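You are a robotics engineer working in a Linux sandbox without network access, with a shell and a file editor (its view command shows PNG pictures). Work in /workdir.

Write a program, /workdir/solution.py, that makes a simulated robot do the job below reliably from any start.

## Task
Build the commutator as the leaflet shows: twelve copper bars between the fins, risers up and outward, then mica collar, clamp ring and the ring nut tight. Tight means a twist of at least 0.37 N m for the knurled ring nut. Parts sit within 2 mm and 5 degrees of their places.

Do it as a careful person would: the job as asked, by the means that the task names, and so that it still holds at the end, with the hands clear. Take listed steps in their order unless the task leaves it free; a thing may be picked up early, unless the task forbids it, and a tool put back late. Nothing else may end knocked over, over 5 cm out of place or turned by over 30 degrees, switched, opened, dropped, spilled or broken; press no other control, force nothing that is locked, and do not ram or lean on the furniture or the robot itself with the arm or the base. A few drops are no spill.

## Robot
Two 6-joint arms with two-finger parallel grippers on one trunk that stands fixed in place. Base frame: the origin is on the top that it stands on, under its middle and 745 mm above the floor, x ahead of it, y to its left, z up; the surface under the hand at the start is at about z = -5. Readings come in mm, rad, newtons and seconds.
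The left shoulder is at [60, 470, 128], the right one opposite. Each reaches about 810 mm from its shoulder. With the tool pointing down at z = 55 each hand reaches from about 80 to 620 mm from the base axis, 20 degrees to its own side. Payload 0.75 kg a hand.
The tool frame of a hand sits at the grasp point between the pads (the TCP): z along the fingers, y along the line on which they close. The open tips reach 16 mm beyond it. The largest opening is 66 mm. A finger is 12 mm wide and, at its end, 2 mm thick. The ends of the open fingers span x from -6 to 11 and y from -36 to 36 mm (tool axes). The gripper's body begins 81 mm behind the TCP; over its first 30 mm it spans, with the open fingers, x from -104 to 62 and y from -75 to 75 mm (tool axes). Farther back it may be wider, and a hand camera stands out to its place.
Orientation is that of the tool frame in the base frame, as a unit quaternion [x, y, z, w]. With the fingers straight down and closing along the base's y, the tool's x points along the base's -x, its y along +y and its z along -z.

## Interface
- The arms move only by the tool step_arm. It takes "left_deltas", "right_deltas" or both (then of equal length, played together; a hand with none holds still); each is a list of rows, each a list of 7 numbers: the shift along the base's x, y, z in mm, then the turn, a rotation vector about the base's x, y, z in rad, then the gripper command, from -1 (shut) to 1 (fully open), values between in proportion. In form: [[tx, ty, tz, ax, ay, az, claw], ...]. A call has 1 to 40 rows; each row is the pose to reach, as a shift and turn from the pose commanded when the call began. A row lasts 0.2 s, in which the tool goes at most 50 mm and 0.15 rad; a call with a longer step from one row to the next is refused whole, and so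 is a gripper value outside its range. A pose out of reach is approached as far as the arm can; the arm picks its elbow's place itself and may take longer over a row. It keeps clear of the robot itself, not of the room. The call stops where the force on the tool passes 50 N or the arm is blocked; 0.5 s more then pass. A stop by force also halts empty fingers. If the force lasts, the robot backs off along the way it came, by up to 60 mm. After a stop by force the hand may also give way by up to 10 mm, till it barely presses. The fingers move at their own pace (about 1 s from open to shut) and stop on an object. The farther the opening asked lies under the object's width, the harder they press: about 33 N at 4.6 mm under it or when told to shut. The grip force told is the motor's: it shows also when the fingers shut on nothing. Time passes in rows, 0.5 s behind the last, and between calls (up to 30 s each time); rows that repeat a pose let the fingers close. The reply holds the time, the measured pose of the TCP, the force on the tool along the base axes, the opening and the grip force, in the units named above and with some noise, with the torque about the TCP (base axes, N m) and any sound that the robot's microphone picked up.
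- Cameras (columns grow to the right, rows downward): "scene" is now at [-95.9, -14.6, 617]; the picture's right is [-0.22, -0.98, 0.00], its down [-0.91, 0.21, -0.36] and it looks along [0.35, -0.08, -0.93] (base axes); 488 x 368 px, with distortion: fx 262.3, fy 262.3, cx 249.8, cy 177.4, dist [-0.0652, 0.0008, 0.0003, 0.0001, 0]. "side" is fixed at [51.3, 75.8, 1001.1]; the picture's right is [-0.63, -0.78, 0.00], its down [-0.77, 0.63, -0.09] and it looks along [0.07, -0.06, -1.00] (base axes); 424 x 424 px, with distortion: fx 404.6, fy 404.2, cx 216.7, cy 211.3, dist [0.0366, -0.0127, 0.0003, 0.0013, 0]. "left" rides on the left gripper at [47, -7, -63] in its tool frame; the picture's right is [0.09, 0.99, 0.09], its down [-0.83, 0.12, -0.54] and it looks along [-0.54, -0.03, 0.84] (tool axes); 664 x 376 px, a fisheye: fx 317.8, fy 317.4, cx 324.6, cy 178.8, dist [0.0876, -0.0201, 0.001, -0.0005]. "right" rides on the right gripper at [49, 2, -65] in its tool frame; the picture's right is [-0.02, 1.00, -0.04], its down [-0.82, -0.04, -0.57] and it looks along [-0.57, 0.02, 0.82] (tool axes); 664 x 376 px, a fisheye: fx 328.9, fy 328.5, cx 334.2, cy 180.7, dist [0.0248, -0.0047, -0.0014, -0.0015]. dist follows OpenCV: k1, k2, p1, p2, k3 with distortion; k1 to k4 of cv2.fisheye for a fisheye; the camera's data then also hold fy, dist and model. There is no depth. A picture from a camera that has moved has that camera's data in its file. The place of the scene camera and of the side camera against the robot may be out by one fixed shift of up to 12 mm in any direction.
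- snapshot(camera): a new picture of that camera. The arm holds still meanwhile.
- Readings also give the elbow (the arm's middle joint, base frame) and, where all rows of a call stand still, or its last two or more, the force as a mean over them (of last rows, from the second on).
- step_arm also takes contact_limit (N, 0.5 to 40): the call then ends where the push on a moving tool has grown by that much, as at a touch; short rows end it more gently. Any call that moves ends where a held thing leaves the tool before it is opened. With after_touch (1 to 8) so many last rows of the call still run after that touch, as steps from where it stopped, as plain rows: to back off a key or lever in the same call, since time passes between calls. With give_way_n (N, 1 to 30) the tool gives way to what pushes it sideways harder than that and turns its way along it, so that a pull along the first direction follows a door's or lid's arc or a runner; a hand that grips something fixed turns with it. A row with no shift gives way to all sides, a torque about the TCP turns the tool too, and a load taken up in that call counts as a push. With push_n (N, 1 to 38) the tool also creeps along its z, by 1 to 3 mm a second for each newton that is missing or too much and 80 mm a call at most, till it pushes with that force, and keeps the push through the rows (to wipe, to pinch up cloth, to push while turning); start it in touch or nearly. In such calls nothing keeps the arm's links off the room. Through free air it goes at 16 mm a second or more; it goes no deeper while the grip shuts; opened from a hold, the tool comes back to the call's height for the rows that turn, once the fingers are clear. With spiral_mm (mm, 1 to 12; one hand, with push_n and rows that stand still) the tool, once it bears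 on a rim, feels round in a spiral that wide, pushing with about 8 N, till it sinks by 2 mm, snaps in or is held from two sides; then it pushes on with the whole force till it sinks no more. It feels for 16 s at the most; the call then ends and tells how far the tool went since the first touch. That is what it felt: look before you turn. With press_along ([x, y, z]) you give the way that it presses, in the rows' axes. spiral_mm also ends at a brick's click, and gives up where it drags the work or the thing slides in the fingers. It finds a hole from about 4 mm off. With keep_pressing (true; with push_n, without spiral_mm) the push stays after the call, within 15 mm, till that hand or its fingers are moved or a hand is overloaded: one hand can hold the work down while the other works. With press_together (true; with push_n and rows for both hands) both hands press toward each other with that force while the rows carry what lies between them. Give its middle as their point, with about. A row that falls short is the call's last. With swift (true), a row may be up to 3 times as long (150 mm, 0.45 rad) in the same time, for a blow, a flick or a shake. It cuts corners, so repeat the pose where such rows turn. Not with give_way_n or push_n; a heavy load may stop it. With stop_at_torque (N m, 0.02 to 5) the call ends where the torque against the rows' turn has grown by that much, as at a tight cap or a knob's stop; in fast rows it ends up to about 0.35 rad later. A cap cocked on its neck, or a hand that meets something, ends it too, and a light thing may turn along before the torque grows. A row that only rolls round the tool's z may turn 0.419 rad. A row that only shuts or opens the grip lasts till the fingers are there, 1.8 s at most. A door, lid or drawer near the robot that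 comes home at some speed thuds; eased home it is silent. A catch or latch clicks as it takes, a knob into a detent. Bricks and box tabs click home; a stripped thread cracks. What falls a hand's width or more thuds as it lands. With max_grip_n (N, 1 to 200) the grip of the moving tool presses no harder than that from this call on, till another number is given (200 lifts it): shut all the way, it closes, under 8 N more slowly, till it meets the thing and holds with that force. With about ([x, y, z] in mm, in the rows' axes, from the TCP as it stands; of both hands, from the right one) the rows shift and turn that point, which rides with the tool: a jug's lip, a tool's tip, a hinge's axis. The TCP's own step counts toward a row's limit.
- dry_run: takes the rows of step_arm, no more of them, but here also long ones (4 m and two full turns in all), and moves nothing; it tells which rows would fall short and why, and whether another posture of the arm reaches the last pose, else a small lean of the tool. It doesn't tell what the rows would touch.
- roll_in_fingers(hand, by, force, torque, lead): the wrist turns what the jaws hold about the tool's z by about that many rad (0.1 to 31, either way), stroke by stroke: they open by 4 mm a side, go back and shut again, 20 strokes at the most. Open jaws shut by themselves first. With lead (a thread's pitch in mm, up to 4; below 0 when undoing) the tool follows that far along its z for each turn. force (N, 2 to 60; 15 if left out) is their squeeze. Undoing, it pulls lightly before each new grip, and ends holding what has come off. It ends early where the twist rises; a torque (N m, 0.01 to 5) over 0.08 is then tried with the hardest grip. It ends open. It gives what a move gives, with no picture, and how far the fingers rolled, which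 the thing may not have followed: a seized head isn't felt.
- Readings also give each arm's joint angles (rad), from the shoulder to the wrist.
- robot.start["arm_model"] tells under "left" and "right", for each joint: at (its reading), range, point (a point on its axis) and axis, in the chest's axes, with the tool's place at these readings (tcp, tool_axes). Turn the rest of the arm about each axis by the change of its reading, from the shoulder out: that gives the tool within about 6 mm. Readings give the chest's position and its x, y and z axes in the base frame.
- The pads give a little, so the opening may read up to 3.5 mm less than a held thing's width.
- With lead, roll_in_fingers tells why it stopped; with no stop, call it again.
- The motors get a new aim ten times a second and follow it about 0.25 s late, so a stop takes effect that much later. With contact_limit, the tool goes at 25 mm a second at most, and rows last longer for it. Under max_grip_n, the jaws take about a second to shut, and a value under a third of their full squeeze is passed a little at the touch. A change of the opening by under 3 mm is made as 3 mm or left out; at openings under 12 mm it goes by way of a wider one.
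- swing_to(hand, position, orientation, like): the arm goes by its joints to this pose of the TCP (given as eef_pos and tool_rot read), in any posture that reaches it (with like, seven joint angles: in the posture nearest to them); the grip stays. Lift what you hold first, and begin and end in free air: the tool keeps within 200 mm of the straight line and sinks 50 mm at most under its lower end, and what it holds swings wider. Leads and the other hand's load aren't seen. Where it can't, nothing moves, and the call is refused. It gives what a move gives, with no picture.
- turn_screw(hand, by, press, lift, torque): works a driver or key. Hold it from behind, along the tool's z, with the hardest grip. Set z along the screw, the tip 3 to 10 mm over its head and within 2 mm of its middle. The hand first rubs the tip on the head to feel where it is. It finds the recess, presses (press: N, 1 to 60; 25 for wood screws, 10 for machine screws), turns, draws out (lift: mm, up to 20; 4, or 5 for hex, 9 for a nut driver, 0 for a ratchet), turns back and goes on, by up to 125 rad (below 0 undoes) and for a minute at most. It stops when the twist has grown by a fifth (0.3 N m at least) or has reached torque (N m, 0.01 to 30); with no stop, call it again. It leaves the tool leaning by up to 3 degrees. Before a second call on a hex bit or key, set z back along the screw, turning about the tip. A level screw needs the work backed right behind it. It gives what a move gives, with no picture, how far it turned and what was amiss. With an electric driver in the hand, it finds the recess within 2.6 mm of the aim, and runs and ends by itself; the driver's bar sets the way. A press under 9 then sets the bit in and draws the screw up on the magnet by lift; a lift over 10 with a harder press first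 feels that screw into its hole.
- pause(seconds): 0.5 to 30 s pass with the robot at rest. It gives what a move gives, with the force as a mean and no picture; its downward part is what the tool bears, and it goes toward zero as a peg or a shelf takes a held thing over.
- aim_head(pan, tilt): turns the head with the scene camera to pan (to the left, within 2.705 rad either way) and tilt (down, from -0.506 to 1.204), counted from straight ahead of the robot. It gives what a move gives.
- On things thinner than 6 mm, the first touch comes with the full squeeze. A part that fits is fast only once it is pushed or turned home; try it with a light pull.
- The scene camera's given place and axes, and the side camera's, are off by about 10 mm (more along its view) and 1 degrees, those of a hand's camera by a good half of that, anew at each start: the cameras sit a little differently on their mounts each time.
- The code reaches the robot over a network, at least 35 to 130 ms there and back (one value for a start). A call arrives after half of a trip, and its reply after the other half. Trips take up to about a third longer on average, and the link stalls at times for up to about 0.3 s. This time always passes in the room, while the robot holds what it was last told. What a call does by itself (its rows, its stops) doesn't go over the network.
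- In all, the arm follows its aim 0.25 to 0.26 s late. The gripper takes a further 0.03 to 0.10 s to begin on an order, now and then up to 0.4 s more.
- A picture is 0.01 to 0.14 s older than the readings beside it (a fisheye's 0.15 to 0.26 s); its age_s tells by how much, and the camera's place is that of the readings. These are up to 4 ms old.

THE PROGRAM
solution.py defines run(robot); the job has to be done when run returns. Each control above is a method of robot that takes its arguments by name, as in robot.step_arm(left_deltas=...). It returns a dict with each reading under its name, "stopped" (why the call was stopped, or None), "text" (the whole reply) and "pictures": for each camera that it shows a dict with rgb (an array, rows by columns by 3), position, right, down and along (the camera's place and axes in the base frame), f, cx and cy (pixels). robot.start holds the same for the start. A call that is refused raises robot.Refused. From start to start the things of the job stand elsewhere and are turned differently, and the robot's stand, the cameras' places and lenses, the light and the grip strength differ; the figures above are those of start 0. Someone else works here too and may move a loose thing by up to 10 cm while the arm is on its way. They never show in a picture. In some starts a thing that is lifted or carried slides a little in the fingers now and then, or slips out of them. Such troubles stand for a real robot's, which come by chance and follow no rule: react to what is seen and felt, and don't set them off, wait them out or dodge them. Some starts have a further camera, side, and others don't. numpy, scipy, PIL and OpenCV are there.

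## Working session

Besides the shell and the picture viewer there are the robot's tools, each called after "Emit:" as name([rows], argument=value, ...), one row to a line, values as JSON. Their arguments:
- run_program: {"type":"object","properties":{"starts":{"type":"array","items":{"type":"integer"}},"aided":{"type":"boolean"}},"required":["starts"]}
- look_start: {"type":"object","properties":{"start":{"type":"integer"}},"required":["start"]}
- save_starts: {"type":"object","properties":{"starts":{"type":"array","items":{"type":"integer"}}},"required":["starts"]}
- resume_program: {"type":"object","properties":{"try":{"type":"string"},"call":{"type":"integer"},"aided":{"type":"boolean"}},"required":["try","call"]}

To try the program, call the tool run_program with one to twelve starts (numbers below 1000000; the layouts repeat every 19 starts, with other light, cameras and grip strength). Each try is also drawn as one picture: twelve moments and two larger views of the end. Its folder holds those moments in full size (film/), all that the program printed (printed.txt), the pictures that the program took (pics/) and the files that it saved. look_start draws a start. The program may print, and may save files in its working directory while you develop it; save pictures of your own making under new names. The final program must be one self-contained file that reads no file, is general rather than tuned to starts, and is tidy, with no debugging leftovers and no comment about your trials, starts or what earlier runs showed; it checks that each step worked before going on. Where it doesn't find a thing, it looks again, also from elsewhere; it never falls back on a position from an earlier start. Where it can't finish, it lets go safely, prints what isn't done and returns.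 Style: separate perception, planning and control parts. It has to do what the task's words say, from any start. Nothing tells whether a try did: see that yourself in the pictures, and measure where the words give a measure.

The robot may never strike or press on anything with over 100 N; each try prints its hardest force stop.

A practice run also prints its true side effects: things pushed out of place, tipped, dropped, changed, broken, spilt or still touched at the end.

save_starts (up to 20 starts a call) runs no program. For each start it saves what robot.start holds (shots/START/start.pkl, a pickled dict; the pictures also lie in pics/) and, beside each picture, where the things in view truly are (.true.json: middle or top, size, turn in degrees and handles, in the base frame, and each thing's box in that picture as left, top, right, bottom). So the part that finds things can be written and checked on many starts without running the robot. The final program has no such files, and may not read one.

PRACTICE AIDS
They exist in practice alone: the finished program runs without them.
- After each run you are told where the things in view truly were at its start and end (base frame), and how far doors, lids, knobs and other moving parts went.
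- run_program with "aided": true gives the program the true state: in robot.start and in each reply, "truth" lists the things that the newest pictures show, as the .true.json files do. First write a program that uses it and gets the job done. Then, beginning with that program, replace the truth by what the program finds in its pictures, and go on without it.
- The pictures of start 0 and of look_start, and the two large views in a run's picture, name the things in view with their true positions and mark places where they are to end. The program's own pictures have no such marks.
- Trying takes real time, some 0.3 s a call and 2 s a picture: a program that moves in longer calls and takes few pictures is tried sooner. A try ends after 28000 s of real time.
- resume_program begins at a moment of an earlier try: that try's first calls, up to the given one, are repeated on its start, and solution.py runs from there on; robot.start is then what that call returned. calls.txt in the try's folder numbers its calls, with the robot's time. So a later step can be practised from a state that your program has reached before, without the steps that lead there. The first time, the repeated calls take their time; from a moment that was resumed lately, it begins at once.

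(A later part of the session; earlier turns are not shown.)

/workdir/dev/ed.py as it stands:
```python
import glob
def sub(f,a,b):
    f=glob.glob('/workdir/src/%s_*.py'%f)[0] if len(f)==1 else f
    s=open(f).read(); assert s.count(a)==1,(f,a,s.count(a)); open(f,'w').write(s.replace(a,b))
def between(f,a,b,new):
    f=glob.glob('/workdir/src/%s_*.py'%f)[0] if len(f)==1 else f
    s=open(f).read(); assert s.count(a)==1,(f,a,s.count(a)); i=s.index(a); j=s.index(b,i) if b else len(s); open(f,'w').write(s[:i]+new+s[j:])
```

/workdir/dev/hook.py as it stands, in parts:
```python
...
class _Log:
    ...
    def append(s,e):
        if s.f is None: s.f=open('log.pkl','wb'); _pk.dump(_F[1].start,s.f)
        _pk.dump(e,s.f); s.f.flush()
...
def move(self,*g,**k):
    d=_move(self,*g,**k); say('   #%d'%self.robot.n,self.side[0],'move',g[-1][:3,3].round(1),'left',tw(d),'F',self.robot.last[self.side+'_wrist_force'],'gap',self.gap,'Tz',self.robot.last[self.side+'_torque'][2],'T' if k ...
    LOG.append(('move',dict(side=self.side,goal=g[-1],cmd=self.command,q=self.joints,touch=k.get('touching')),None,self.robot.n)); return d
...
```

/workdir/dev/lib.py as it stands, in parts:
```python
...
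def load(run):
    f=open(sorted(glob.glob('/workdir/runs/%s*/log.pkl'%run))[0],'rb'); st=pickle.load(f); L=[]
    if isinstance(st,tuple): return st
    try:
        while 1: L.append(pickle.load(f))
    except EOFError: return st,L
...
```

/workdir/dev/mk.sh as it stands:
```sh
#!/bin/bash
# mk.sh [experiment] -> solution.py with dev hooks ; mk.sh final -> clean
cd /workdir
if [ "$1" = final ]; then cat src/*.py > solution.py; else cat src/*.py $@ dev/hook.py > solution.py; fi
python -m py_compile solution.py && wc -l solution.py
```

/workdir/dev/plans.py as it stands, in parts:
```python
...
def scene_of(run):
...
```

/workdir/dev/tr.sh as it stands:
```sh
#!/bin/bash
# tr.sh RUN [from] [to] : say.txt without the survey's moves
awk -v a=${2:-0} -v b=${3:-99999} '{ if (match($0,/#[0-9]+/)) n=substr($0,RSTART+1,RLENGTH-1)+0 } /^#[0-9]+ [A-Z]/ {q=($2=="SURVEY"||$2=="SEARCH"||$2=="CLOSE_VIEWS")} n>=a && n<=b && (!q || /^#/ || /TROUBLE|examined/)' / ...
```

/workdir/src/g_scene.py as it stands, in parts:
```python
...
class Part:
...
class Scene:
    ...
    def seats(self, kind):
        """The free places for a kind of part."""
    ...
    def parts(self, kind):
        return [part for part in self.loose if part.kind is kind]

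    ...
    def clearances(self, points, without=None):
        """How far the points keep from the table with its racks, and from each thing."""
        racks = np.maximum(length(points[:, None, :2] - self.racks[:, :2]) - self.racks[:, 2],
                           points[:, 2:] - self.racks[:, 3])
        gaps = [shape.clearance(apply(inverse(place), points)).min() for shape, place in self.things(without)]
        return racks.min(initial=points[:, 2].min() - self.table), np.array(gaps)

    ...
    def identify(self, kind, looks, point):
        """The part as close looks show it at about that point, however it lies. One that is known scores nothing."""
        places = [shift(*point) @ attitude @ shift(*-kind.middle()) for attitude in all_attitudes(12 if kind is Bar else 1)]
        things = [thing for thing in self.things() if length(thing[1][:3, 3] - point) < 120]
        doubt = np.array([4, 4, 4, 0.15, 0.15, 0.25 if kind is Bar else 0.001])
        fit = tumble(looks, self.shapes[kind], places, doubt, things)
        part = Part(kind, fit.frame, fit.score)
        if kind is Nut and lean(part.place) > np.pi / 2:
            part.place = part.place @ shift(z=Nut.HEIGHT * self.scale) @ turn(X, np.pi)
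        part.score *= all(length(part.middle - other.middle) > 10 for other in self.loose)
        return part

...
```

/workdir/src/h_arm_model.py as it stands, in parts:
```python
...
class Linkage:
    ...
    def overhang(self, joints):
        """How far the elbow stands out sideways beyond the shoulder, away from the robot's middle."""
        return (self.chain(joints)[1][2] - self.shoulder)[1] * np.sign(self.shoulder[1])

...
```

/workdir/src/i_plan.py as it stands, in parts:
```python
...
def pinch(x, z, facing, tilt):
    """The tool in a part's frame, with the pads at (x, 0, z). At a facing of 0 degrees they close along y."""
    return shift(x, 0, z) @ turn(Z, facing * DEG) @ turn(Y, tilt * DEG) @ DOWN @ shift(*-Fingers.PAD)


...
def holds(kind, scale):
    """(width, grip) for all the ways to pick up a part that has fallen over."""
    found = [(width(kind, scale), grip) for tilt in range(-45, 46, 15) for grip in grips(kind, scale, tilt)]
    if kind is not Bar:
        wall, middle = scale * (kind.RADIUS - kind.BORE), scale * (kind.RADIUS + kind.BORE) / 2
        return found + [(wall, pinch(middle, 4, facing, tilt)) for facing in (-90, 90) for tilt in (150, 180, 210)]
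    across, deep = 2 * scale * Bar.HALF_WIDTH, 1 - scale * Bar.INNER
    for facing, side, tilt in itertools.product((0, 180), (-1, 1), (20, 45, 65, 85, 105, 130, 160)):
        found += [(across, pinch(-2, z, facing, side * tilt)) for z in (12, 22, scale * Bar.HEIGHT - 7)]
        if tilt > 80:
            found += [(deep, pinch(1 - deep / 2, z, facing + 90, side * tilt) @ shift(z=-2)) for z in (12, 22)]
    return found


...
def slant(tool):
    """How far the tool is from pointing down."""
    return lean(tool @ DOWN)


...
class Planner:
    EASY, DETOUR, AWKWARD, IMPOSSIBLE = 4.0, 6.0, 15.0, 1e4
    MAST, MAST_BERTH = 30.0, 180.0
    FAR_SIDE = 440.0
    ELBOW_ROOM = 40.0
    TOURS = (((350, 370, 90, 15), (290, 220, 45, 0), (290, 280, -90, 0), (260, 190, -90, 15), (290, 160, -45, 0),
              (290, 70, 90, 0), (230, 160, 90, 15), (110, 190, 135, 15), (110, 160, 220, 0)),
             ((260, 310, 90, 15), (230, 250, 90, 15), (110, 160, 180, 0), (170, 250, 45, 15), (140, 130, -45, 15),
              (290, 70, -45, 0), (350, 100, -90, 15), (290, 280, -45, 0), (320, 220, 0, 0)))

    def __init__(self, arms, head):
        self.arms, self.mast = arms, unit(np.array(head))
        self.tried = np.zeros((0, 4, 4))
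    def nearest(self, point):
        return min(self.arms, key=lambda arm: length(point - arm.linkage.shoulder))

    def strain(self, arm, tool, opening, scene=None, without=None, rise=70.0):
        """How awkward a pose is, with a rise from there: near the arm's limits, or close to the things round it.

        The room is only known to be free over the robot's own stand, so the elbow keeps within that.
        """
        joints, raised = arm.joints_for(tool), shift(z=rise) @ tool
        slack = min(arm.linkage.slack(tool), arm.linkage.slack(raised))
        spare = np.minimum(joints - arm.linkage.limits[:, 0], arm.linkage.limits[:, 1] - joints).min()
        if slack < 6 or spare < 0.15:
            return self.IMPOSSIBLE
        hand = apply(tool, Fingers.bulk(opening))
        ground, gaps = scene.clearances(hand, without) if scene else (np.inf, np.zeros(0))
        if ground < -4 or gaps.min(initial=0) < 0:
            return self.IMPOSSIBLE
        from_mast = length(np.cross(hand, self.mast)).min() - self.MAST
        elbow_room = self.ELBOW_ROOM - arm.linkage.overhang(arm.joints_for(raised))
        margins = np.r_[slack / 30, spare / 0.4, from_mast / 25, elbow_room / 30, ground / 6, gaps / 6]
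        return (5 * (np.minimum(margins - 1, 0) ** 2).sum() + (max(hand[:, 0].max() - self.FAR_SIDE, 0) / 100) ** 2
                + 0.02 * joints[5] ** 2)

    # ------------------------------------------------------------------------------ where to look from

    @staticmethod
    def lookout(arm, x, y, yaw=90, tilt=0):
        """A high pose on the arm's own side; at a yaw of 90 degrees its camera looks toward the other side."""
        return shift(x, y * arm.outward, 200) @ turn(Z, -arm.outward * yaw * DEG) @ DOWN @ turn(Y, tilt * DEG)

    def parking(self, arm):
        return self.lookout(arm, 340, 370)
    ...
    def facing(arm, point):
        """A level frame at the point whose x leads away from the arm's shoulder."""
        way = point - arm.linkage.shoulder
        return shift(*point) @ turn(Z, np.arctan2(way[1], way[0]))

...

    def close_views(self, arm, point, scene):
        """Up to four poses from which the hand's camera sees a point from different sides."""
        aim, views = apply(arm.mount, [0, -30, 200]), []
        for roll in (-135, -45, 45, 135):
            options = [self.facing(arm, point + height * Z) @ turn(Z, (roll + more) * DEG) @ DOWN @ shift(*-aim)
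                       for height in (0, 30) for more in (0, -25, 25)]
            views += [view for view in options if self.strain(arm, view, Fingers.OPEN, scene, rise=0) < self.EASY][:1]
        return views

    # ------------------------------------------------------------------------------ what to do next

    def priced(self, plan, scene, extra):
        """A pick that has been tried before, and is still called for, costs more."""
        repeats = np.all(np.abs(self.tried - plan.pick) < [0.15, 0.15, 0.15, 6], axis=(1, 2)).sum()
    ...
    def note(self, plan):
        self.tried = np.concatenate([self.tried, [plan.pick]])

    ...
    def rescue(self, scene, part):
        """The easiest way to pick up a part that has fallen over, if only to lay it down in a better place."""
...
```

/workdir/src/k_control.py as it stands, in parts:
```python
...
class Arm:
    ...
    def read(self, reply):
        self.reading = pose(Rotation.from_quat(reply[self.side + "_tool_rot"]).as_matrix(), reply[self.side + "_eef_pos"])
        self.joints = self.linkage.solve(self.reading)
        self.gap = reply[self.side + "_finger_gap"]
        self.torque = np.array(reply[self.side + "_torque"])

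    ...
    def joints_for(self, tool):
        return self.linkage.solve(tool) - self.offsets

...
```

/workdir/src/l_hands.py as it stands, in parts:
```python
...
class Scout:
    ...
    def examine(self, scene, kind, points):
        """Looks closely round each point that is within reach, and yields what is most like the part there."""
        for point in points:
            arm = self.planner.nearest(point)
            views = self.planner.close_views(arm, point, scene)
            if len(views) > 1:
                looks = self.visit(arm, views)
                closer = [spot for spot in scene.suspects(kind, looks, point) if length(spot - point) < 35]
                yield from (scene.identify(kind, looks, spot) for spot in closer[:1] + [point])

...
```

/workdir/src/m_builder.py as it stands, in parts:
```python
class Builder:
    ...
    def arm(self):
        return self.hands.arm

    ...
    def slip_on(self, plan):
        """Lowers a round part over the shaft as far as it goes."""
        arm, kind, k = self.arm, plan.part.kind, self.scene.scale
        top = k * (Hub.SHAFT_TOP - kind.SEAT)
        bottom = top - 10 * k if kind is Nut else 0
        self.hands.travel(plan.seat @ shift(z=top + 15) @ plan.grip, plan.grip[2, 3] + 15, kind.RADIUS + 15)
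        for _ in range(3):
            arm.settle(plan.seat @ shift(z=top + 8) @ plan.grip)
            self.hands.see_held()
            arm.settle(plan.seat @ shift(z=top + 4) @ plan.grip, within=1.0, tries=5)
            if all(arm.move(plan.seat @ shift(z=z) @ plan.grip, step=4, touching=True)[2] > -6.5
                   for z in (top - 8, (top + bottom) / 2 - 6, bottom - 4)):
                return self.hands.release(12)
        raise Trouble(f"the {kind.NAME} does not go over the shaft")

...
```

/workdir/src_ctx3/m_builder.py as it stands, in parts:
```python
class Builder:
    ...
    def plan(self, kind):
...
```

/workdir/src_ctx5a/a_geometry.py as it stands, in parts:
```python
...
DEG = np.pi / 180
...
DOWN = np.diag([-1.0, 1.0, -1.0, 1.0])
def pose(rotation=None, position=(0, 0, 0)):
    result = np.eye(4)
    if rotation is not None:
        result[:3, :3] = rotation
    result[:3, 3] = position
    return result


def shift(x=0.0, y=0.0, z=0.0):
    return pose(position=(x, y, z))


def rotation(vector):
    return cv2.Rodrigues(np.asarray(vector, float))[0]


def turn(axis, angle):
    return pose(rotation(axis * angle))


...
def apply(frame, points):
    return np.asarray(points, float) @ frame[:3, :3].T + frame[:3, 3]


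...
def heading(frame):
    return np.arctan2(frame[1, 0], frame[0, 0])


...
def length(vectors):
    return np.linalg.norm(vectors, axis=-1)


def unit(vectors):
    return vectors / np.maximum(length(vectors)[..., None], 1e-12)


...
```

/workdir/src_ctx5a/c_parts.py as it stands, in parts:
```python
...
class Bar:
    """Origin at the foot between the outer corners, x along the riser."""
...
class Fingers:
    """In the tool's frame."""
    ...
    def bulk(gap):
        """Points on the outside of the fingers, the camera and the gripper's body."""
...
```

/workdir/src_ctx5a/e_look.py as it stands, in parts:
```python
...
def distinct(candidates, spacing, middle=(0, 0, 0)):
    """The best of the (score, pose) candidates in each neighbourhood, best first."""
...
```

```bash
cd /workdir && cp -r src src_ctx6a && python - <<'E'
exec(open('dev/ed.py').read())
sub('m','''            if all(arm.move(plan.seat @ shift(z=z) @ plan.grip, step=4, touching=True)[2] > -6.5
                   for z in (top - 8, (top + bottom) / 2 - 6, bottom - 4)):
''','''            if all(arm.move(plan.seat @ shift(z=z) @ plan.grip, step=4, touching=True)[2] > -short
                   for z, short in ((top - 8, 6.5), ((top + bottom) / 2 - 6, 6.5), (bottom - 4, 8.5))):
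''')
sub('i','''    across, deep = 2 * scale * Bar.HALF_WIDTH, 1 - scale * Bar.INNER
''','''    across, deep, long = 2 * scale * Bar.HALF_WIDTH, 1 - scale * Bar.INNER, scale * Bar.HEIGHT
    found += [(long, shift(-3, 0, long / 2) @ turn(X, np.pi / 2) @ pinch(0, 0, 0, tilt)) for tilt in range(0, 360, 15)]
''')
sub('i','for z in (12, 22, scale * Bar.HEIGHT - 7)]','for z in (12, 22, long - 7)]')
between('i','    def close_views(','    # -------','''    def close_views(self, arm, point, scene):
        """Up to four poses from which the hand's camera sees a point from different sides."""
        aim, options = apply(arm.mount, [0, -30, 200]), []
        for tilt, height, roll in itertools.product((0, 20, 40), (0, 30), range(-135, 136, 30)):
            view = self.facing(arm, point + height * Z) @ turn(Y, -tilt * DEG) @ turn(Z, roll * DEG) @ DOWN @ shift(*-aim)
            hand = apply(view, Fingers.bulk(Fingers.OPEN))
            if (hand[:, 0].max() < self.FAR_SIDE + 30 and self.between_bases(hand)
                    and self.strain(arm, view, Fingers.OPEN, scene, rise=0) < self.EASY):
                options.append((-tilt - height / 3, view))
        return sorted((view for _, view in distinct(options, 110, arm.mount[:3, 3])[:4]),
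                      key=lambda view: arm.joints_for(view)[5])

''')
sub('i','''    def strain(self, arm,''','''    def between_bases(self, points):
        return all(length(points[:, :2] - arm.linkage.shoulder[:2]).min() > self.BASE
                   and (points[:, 1] * arm.outward).max() < self.OUTER_SIDE for arm in self.arms)

    def strain(self, arm,''')
sub('i','''    MAST, MAST_BERTH = 30.0, 180.0
    FAR_SIDE = 440.0
''','''    MAST, MAST_BERTH, BASE = 30.0, 180.0, 130.0
    FAR_SIDE, OUTER_SIDE = 440.0, 520.0
''')
sub('l','''            if len(views) > 1:
''','''            if len(views) > 1 and self.planner.between_bases(point[None]):
''')
sub('g','''        """The part as close looks show it at about that point, however it lies. One that is known scores nothing."""
''','''        """The part as close looks show it at about that point, however it lies.

        It scores nothing if it is already known, or if it would reach into the table or another thing.
        """
''')
sub('g','''        part.score *= all(length(part.middle - other.middle) > 10 for other in self.loose)
''','''        points = apply(part.place, self.shapes[kind].points)
        part.score *= all(length(part.middle - other.middle) > 10 for other in self.loose)
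        part.score *= self.clearances(points)[1].min(initial=points[:, 2].min() - self.table) > -5
''')
E
cat > tmp/t2.py <<'E'
__name__='x'; exec(open('dev/plans.py').read())
sc,P=scene_of('023_start16')
st,LOG=load('023_start16')
for p in [(457,22,5),(300,0,60),(100,-100,5),(60,100,5),(250,-400,5),(480,-300,5),(200,250,5),(150,0,5),(0,-200,5),(400,300,5),(380,0,5),(520,100,5)]:
    p=np.array(p,float); a=P.nearest(p); t=time.time(); v=P.close_views(a,p,sc)
    print(p,len(v),[(x@a.mount)[:3,3].round().tolist() for x in v],[round(slant(x)/DEG) for x in v],round(time.time()-t,2))
E
python tmp/t2.py; dev/tr.sh 023_start16 | grep -n -E "tumble|RESCUE|TROUBLE" | tail -12
```

```text
[457.  22.   5.] 3 [[368.0, 28.0, 186.0], [298.0, 100.0, 102.0], [393.0, 189.0, 99.0]] [40, 40, 40] 0.03
[300.   0.  60.] 4 [[210.0, -23.0, 240.0], [277.0, 90.0, 240.0], [280.0, 178.0, 154.0], [390.0, 23.0, 240.0]] [0, 0, 40, 0] 0.09
[ 100. -100.    5.] 4 [[179.0, -48.0, 184.0], [152.0, -179.0, 184.0], [21.0, -152.0, 184.0], [48.0, -21.0, 184.0]] [0, 0, 0, 0] 0.1
[ 60. 100.   5.] 3 [[-8.0, 163.0, 185.0], [123.0, 168.0, 185.0], [128.0, 37.0, 185.0]] [0, 0, 0] 0.1
[ 250. -400.    5.] 1 [[250.0, -305.0, 184.0]] [0] 0.01
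[ 480. -300.    5.] 3 [[383.0, -435.0, 121.0], [298.0, -338.0, 85.0], [364.0, -251.0, 163.0]] [40, 40, 40] 0.03
[200. 250.   5.] 2 [[113.0, 219.0, 185.0], [291.0, 233.0, 185.0]] [0, 0] 0.04
[150.   0.   5.] 4 [[101.0, -78.0, 185.0], [72.0, 49.0, 185.0], [199.0, 78.0, 185.0], [228.0, -49.0, 185.0]] [0, 0, 0, 0] 0.1
[   0. -200.    5.] 3 [[94.0, -213.0, 184.0], [-58.0, -275.0, 184.0], [-75.0, -142.0, 184.0]] [0, 0, 0] 0.04
[400. 300.   5.] 4 [[374.0, 243.0, 197.0], [262.0, 293.0, 153.0], [316.0, 412.0, 151.0], [428.0, 362.0, 196.0]] [20, 20, 20, 20] 0.07
[380.   0.   5.] 4 [[289.0, 14.0, 185.0], [254.0, 136.0, 86.0], [361.0, 139.0, 151.0], [435.0, 40.0, 196.0]] [0, 40, 20, 20] 0.07
[520. 100.   5.] 0 [] [] 0.01
377: tumble 0.48 [288.5 128.8 -0.2 -11.5 -56.1 -11.3] lean 89
379: plan left 10000.0 [288.5 128.8 -0.2 -11.5 -56.1 -11.3] lean 89 tilt 45 slant 132 width 17.8 33 roll -1.17 RESCUE
380:TROUBLE a copper bar is out of reach
395: tumble 0.47 [288.6 129.1 0.1 -11.7 -56.1 -11.6] lean 89
397: plan left 10000.0 [288.6 129.1 0.1 -11.7 -56.1 -11.6] lean 89 tilt 45 slant 133 width 17.8 33 roll -1.17 RESCUE
398:TROUBLE a copper bar is out of reach
413: tumble 0.48 [288.5 128.9 -0. -11.6 -56.1 -11.4] lean 89
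415: plan left 10000.0 [288.5 128.9 -0. -11.6 -56.1 -11.4] lean 89 tilt 45 slant 132 width 17.8 33 roll -1.17 RESCUE
416:TROUBLE a copper bar is out of reach
431: tumble 0.48 [288.5 128.9 -0.1 -11.7 -56.1 -11.4] lean 88
433: plan left 10000.0 [288.5 128.9 -0.1 -11.7 -56.1 -11.4] lean 88 tilt 45 slant 132 width 17.8 33 roll -1.18 RESCUE
434:TROUBLE a copper bar is out of reach
```

```bash
cd /workdir && python - <<'E'
exec(open('dev/ed.py').read())
sub('i','30.0, 180.0, 130.0','30.0, 180.0, 100.0')
sub('i','440.0, 520.0','440.0, 525.0')
sub('i','distinct(options, 110,','distinct(options, 100,')
sub('i','range(-135, 136, 30)','range(-135, 136, 15)')
E
cat >> tmp/t2.py <<'E'
p=np.array([250,-400,5.]); arm=P.nearest(p); aim=apply(arm.mount,[0,-30,200])
for roll in range(-135,136,45):
    view=P.facing(arm,p)@turn(Z,roll*DEG)@DOWN@shift(*-aim); hand=apply(view,Fingers.bulk(66))
    print(roll,view[:3,3].round(),hand[:,1].min().round(),P.between_bases(hand),P.strain(arm,view,66,sc,rise=0),arm.linkage.overhang(arm.joints_for(view)))
E
python tmp/t2.py; dev/tr.sh 023_start16 | sed -n 340,380p
```

```text
[457.  22.   5.] 3 [[328.0, 34.0, 160.0], [304.0, 121.0, 92.0], [393.0, 189.0, 99.0]] [40, 40, 40] 0.05
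[300.   0.  60.] 4 [[211.0, 25.0, 240.0], [301.0, 92.0, 240.0], [300.0, 172.0, 166.0], [390.0, 23.0, 240.0]] [0, 0, 40, 0] 0.17
[ 100. -100.    5.] 4 [[193.0, -119.0, 184.0], [105.0, -195.0, 184.0], [10.0, -130.0, 184.0], [48.0, -21.0, 184.0]] [0, 0, 0, 0] 0.18
[ 60. 100.   5.] 4 [[-3.0, 98.0, 227.0], [33.0, 188.0, 185.0], [138.0, 149.0, 185.0], [128.0, 37.0, 185.0]] [20, 0, 0, 0] 0.18
[ 250. -400.    5.] 2 [[250.0, -495.0, 184.0], [298.0, -318.0, 184.0]] [0, 0] 0.04
[ 480. -300.    5.] 4 [[420.0, -425.0, 152.0], [327.0, -404.0, 86.0], [303.0, -293.0, 103.0], [384.0, -256.0, 177.0]] [40, 40, 40, 40] 0.06
[200. 250.   5.] 3 [[113.0, 219.0, 185.0], [240.0, 334.0, 185.0], [291.0, 233.0, 185.0]] [0, 0, 0] 0.1
[150.   0.   5.] 4 [[60.0, -21.0, 185.0], [107.0, 82.0, 185.0], [218.0, 63.0, 185.0], [228.0, -49.0, 185.0]] [0, 0, 0, 0] 0.18
[   0. -200.    5.] 4 [[58.0, -125.0, 184.0], [87.0, -237.0, 184.0], [-76.0, -257.0, 184.0], [-75.0, -142.0, 184.0]] [0, 0, 0, 0] 0.12
[400. 300.   5.] 4 [[308.0, 291.0, 185.0], [339.0, 418.0, 157.0], [260.0, 418.0, 90.0], [428.0, 362.0, 196.0]] [0, 20, 40, 20] 0.13
[380.   0.   5.] 4 [[289.0, 14.0, 185.0], [254.0, 136.0, 86.0], [370.0, 92.0, 185.0], [358.0, 171.0, 111.0]] [0, 40, 0, 40] 0.14
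[520. 100.   5.] 0 [] [] 0.01
-135 [ 280. -362.  119.] -488.0 True 0.23838908896026068 14.677156569761507
-90 [ 244. -352.  119.] -475.0 True 2.934565813667713 32.74320735938312
-45 [ 212. -370.  119.] -481.0 False 11.43456031148446 55.33008094870172
0 [ 202. -406.  119.] -498.0 False 10.138879557245042 52.71996046599611
45 [ 220. -438.  119.] -526.0 False 0.7907490887291033 21.783317958287
90 [ 256. -448.  119.] -533.0 False 0.068865951820292 7.690315590268767
135 [ 288. -430.  119.] -524.0 True 0.1329764647767933 7.40745772099001
 #354 find 386 score 0.67 sight 168 [269.3 -201.4 -4.1 -0.1 0.4 35.8] vs exp [-0. -0.2 0.4 -0.2 -0. -0.]
 #355 r move [269.7 -197.1 49.2] left [0.5 0.1 1. 0. -0.2 -0.1] F [1.3, 2.2, 3.0] gap 32.8 T
 #356 grip [0] gap 16.8 pad [270.8 -199.7 37.2]
 #357 r move [269.1 -197.2 70.2] left [0.4 -1.2 -0. -0.1 -0.5 -0.1] F [-1.1, 0.8, -6.2] gap 16.8 
#357 INSERT_BAR 
 #358 r move [329.9 -42. 121.1] left [-0.5 0.4 -1.2 -0.2 -0.1 -0.1] F [-6.8, -11.4, -4.3] gap 16.8 
#358 SEE_HELD
 #359 find 494 score 0.63 sight 169 [326.8 -44.6 70.9 -0.6 -0.5 -21.7] vs exp [0.4 -0.3 0.9 0.6 -0.5 0.2]
 #359 find 2007 score 0.41 sight 325 [279.7 -26.3 12. 0. 0.2 8.] vs exp [-0.6 -0.7 -0.9 -0.1 0. -0.1]
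 #360 r move [329.9 -41.9 104.4] left [0.7 0.8 -0.2 -0.1 0.1 0.1] F [1.3, 1.5, 2.3] gap 16.8 
 #361 r move [330.7 -42.3 83.3] left [-0. 0.1 2.7 0.4 0.1 -0.1] F [-3.7, -3.9, -0.6] gap 16.8 T
 #362 r move [320.5 -38.2 83.3] left [-2.5 0.2 2.9 0.5 -0.1 0.2] F [7.7, 9.1, -2.8] gap 16.8 T
 #363 r move [322.5 -39. 59.4] left [-0.1 -0.6 -4.4 0.2 0. -0.1] F [1.8, 2.1, 11.1] gap 16.8 T
#363 RELEASE 
 #365 grip [25.] gap 24.9 pad [321.3 -41.4 52.9]
 #366 r move [322.9 -38.4 85.9] left [-0.4 -1.3 1.4 0.1 -0.1 0.] F [-0.2, -0.4, -4.7] gap 24.9 
#366 INSPECT 
 #367 r move [322.9 -38.3 119.2] left [0.1 1.2 1.8 0.2 -0.2 0.2] F [-0.7, 0.2, -5.1] gap 49.9 
 #368 find 2007 score 0.37 sight 373 [280. -26.4 12.6 0.2 0. 8.1] vs exp [-0.3 -0.9 -0.3 -0. 0.2 -0.]
 #368 find 494 score 0.68 sight 125 [318.6 -42.4 14.2 -0.6 0.1 -22.] vs exp [0.2 -0.3 1.8 0.2 -0.8 -0.1]
#368 CHOOSE copper bar 
 plan left 10000.0 [288.7 128.9 0.3 -11.7 -56.1 -11.6] lean 89 tilt 45 slant 132 width 17.8 33 roll -1.17 RESCUE
TROUBLE a copper bar is out of reach
#368 FREE
#368 RELEASE 
 #370 grip [58.] gap 58.0 pad [321.6 -42.6 106.4]
 #371 r move [323.2 -39.6 139.4] left [-0.1 -1.1 0.6 0. 0. -0.1] F [-1.4, -1.2, -5.4] gap 58.0 
#371 SEEK copper bar
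#371 SURVEY
#406 SEARCH 
#406 SUSPECTS copper bar 
 [[279.0, 104.0, 6.0], [536.0, -67.0, 51.0], [574.0, -66.0, 15.0], [509.0, -68.0, 80.0], [512.0, -96.0, 80.0]]
#406 CLOSE_VIEWS 
 examined [279. 104. 6.] 4
#416 SUSPECTS copper bar 
 [[278.0, 107.0, 5.0]]
#416 IDENTIFY copper bar 
 tumble 0.48 [288.5 128.8 -0.2 -11.5 -56.1 -11.3] lean 89
#416 CHOOSE copper bar 
 plan left 10000.0 [288.5 128.8 -0.2 -11.5 -56.1 -11.3] lean 89 tilt 45 slant 132 width 17.8 33 roll -1.17 RESCUE
TROUBLE a copper bar is out of reach
```

```bash
cd /workdir && cat > tmp/t2.py <<'E'
__name__='x'; exec(open('dev/plans.py').read())
sc,P=scene_of('023_start16')
print([p.place[:2,3].round() for p in sc.parts(Bar) if p.place[1,3]>0])
sc.loose=[p for p in sc.loose if p.kind is not Bar]
for s in sc.seats(Bar)[1:]: sc.fitted.append(Part(Bar,s))
z=np.array([np.radians(-11.5),np.radians(-56.1),0.02]); z=unit(z)
for roll in (15,-15):
    x=unit(np.cross(Z,z)); x=rotation(z*roll*DEG)@x
    part=Part(Bar,pose(np.c_[x,np.cross(z,x),z],[288.5,128.8,-0.2])); sc.loose.append(part); print(heading(part.place)/DEG,sc.table,apply(part.place,sc.shapes[Bar].points)[:,2].min())
    for i in range(2):
        t=time.time(); p=P.rescue(sc,part); print(p.arm.side,p.cost,slant(p.grip)/DEG,slant(p.pick)/DEG,p.pinched,p.width,p.opening,p.from_above,p.from_below,sc.clearances(apply(p.pick,Fingers.bulk(p.opening)),part)[0],time.time()-t); P.note(p)
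    sc.loose.remove(part)
E
python tmp/t2.py; python dev/show.py 023_start16 2 1 410 412 414 416
```

```text
[array([186., 125.]), array([197., 164.]), array([207., 206.]), array([270., 190.]), array([260., 150.]), array([249., 109.])]
-11.277496816299568 -9.516240000000002 -9.998496294611728
left 8.447411435042293 90.00000000000001 1.146347099502397 [-3.     0.    23.435] 46.87032 61.87032 False False 3.0371589532054877 0.08324074745178223
left 9.966712120398793 90.00000000000001 15.042737457032338 [-3.     0.    23.435] 46.87032 61.87032 False False 1.9686134272560842 0.08148908615112305
-11.891775506317998 -9.516240000000002 -9.866226184085667
left 10.3099720367362 90.00000000000001 15.042737457032338 [-3.     0.    23.435] 46.87032 61.87032 False False 1.6343814108740666 0.08249187469482422
left 10.74068365387075 90.00000000000001 30.01985616943215 [-3.     0.    23.435] 46.87032 61.87032 False False 2.573822927725116 0.08255219459533691Traceback (most recent call last):
  File "/workdir/dev/show.py", line 10, in <module>
    r=[r for k,_,r,m in LOG if k=='snapshot' and m==n][0]; name,p=list(r['pictures'].items())[0]
      ~~~~~~~~~~~~~~~~~~~~~~~~~~~~~~~~~~~~~~~~~~~~~~~~^^^
IndexError: list index out of range
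```

View /workdir/tmp/a.png

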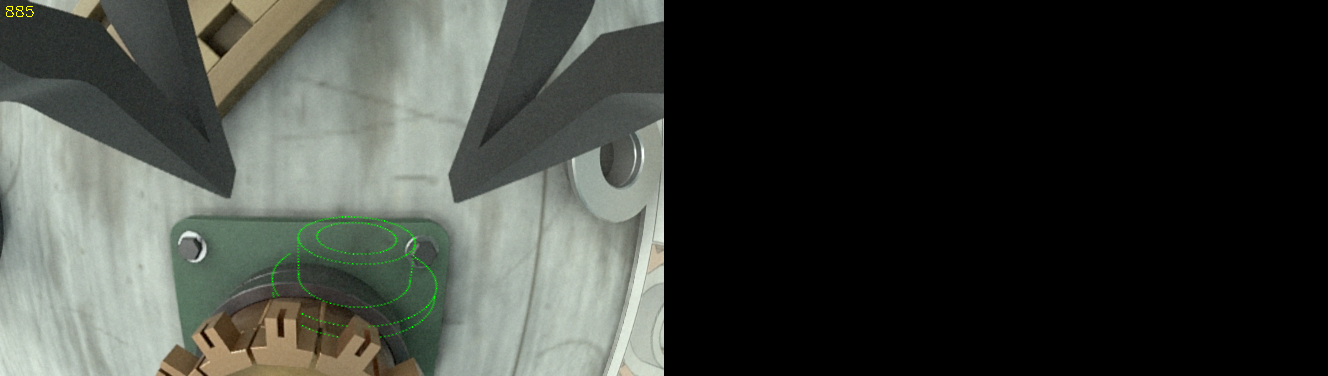

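```bash
cd /workdir && dev/mk.sh && df -h . | tail -1 && du -sh runs
```

```text
2014 solution.py
/dev/vda        252G  8.0G   74G  10% /
6.5G	runs
```

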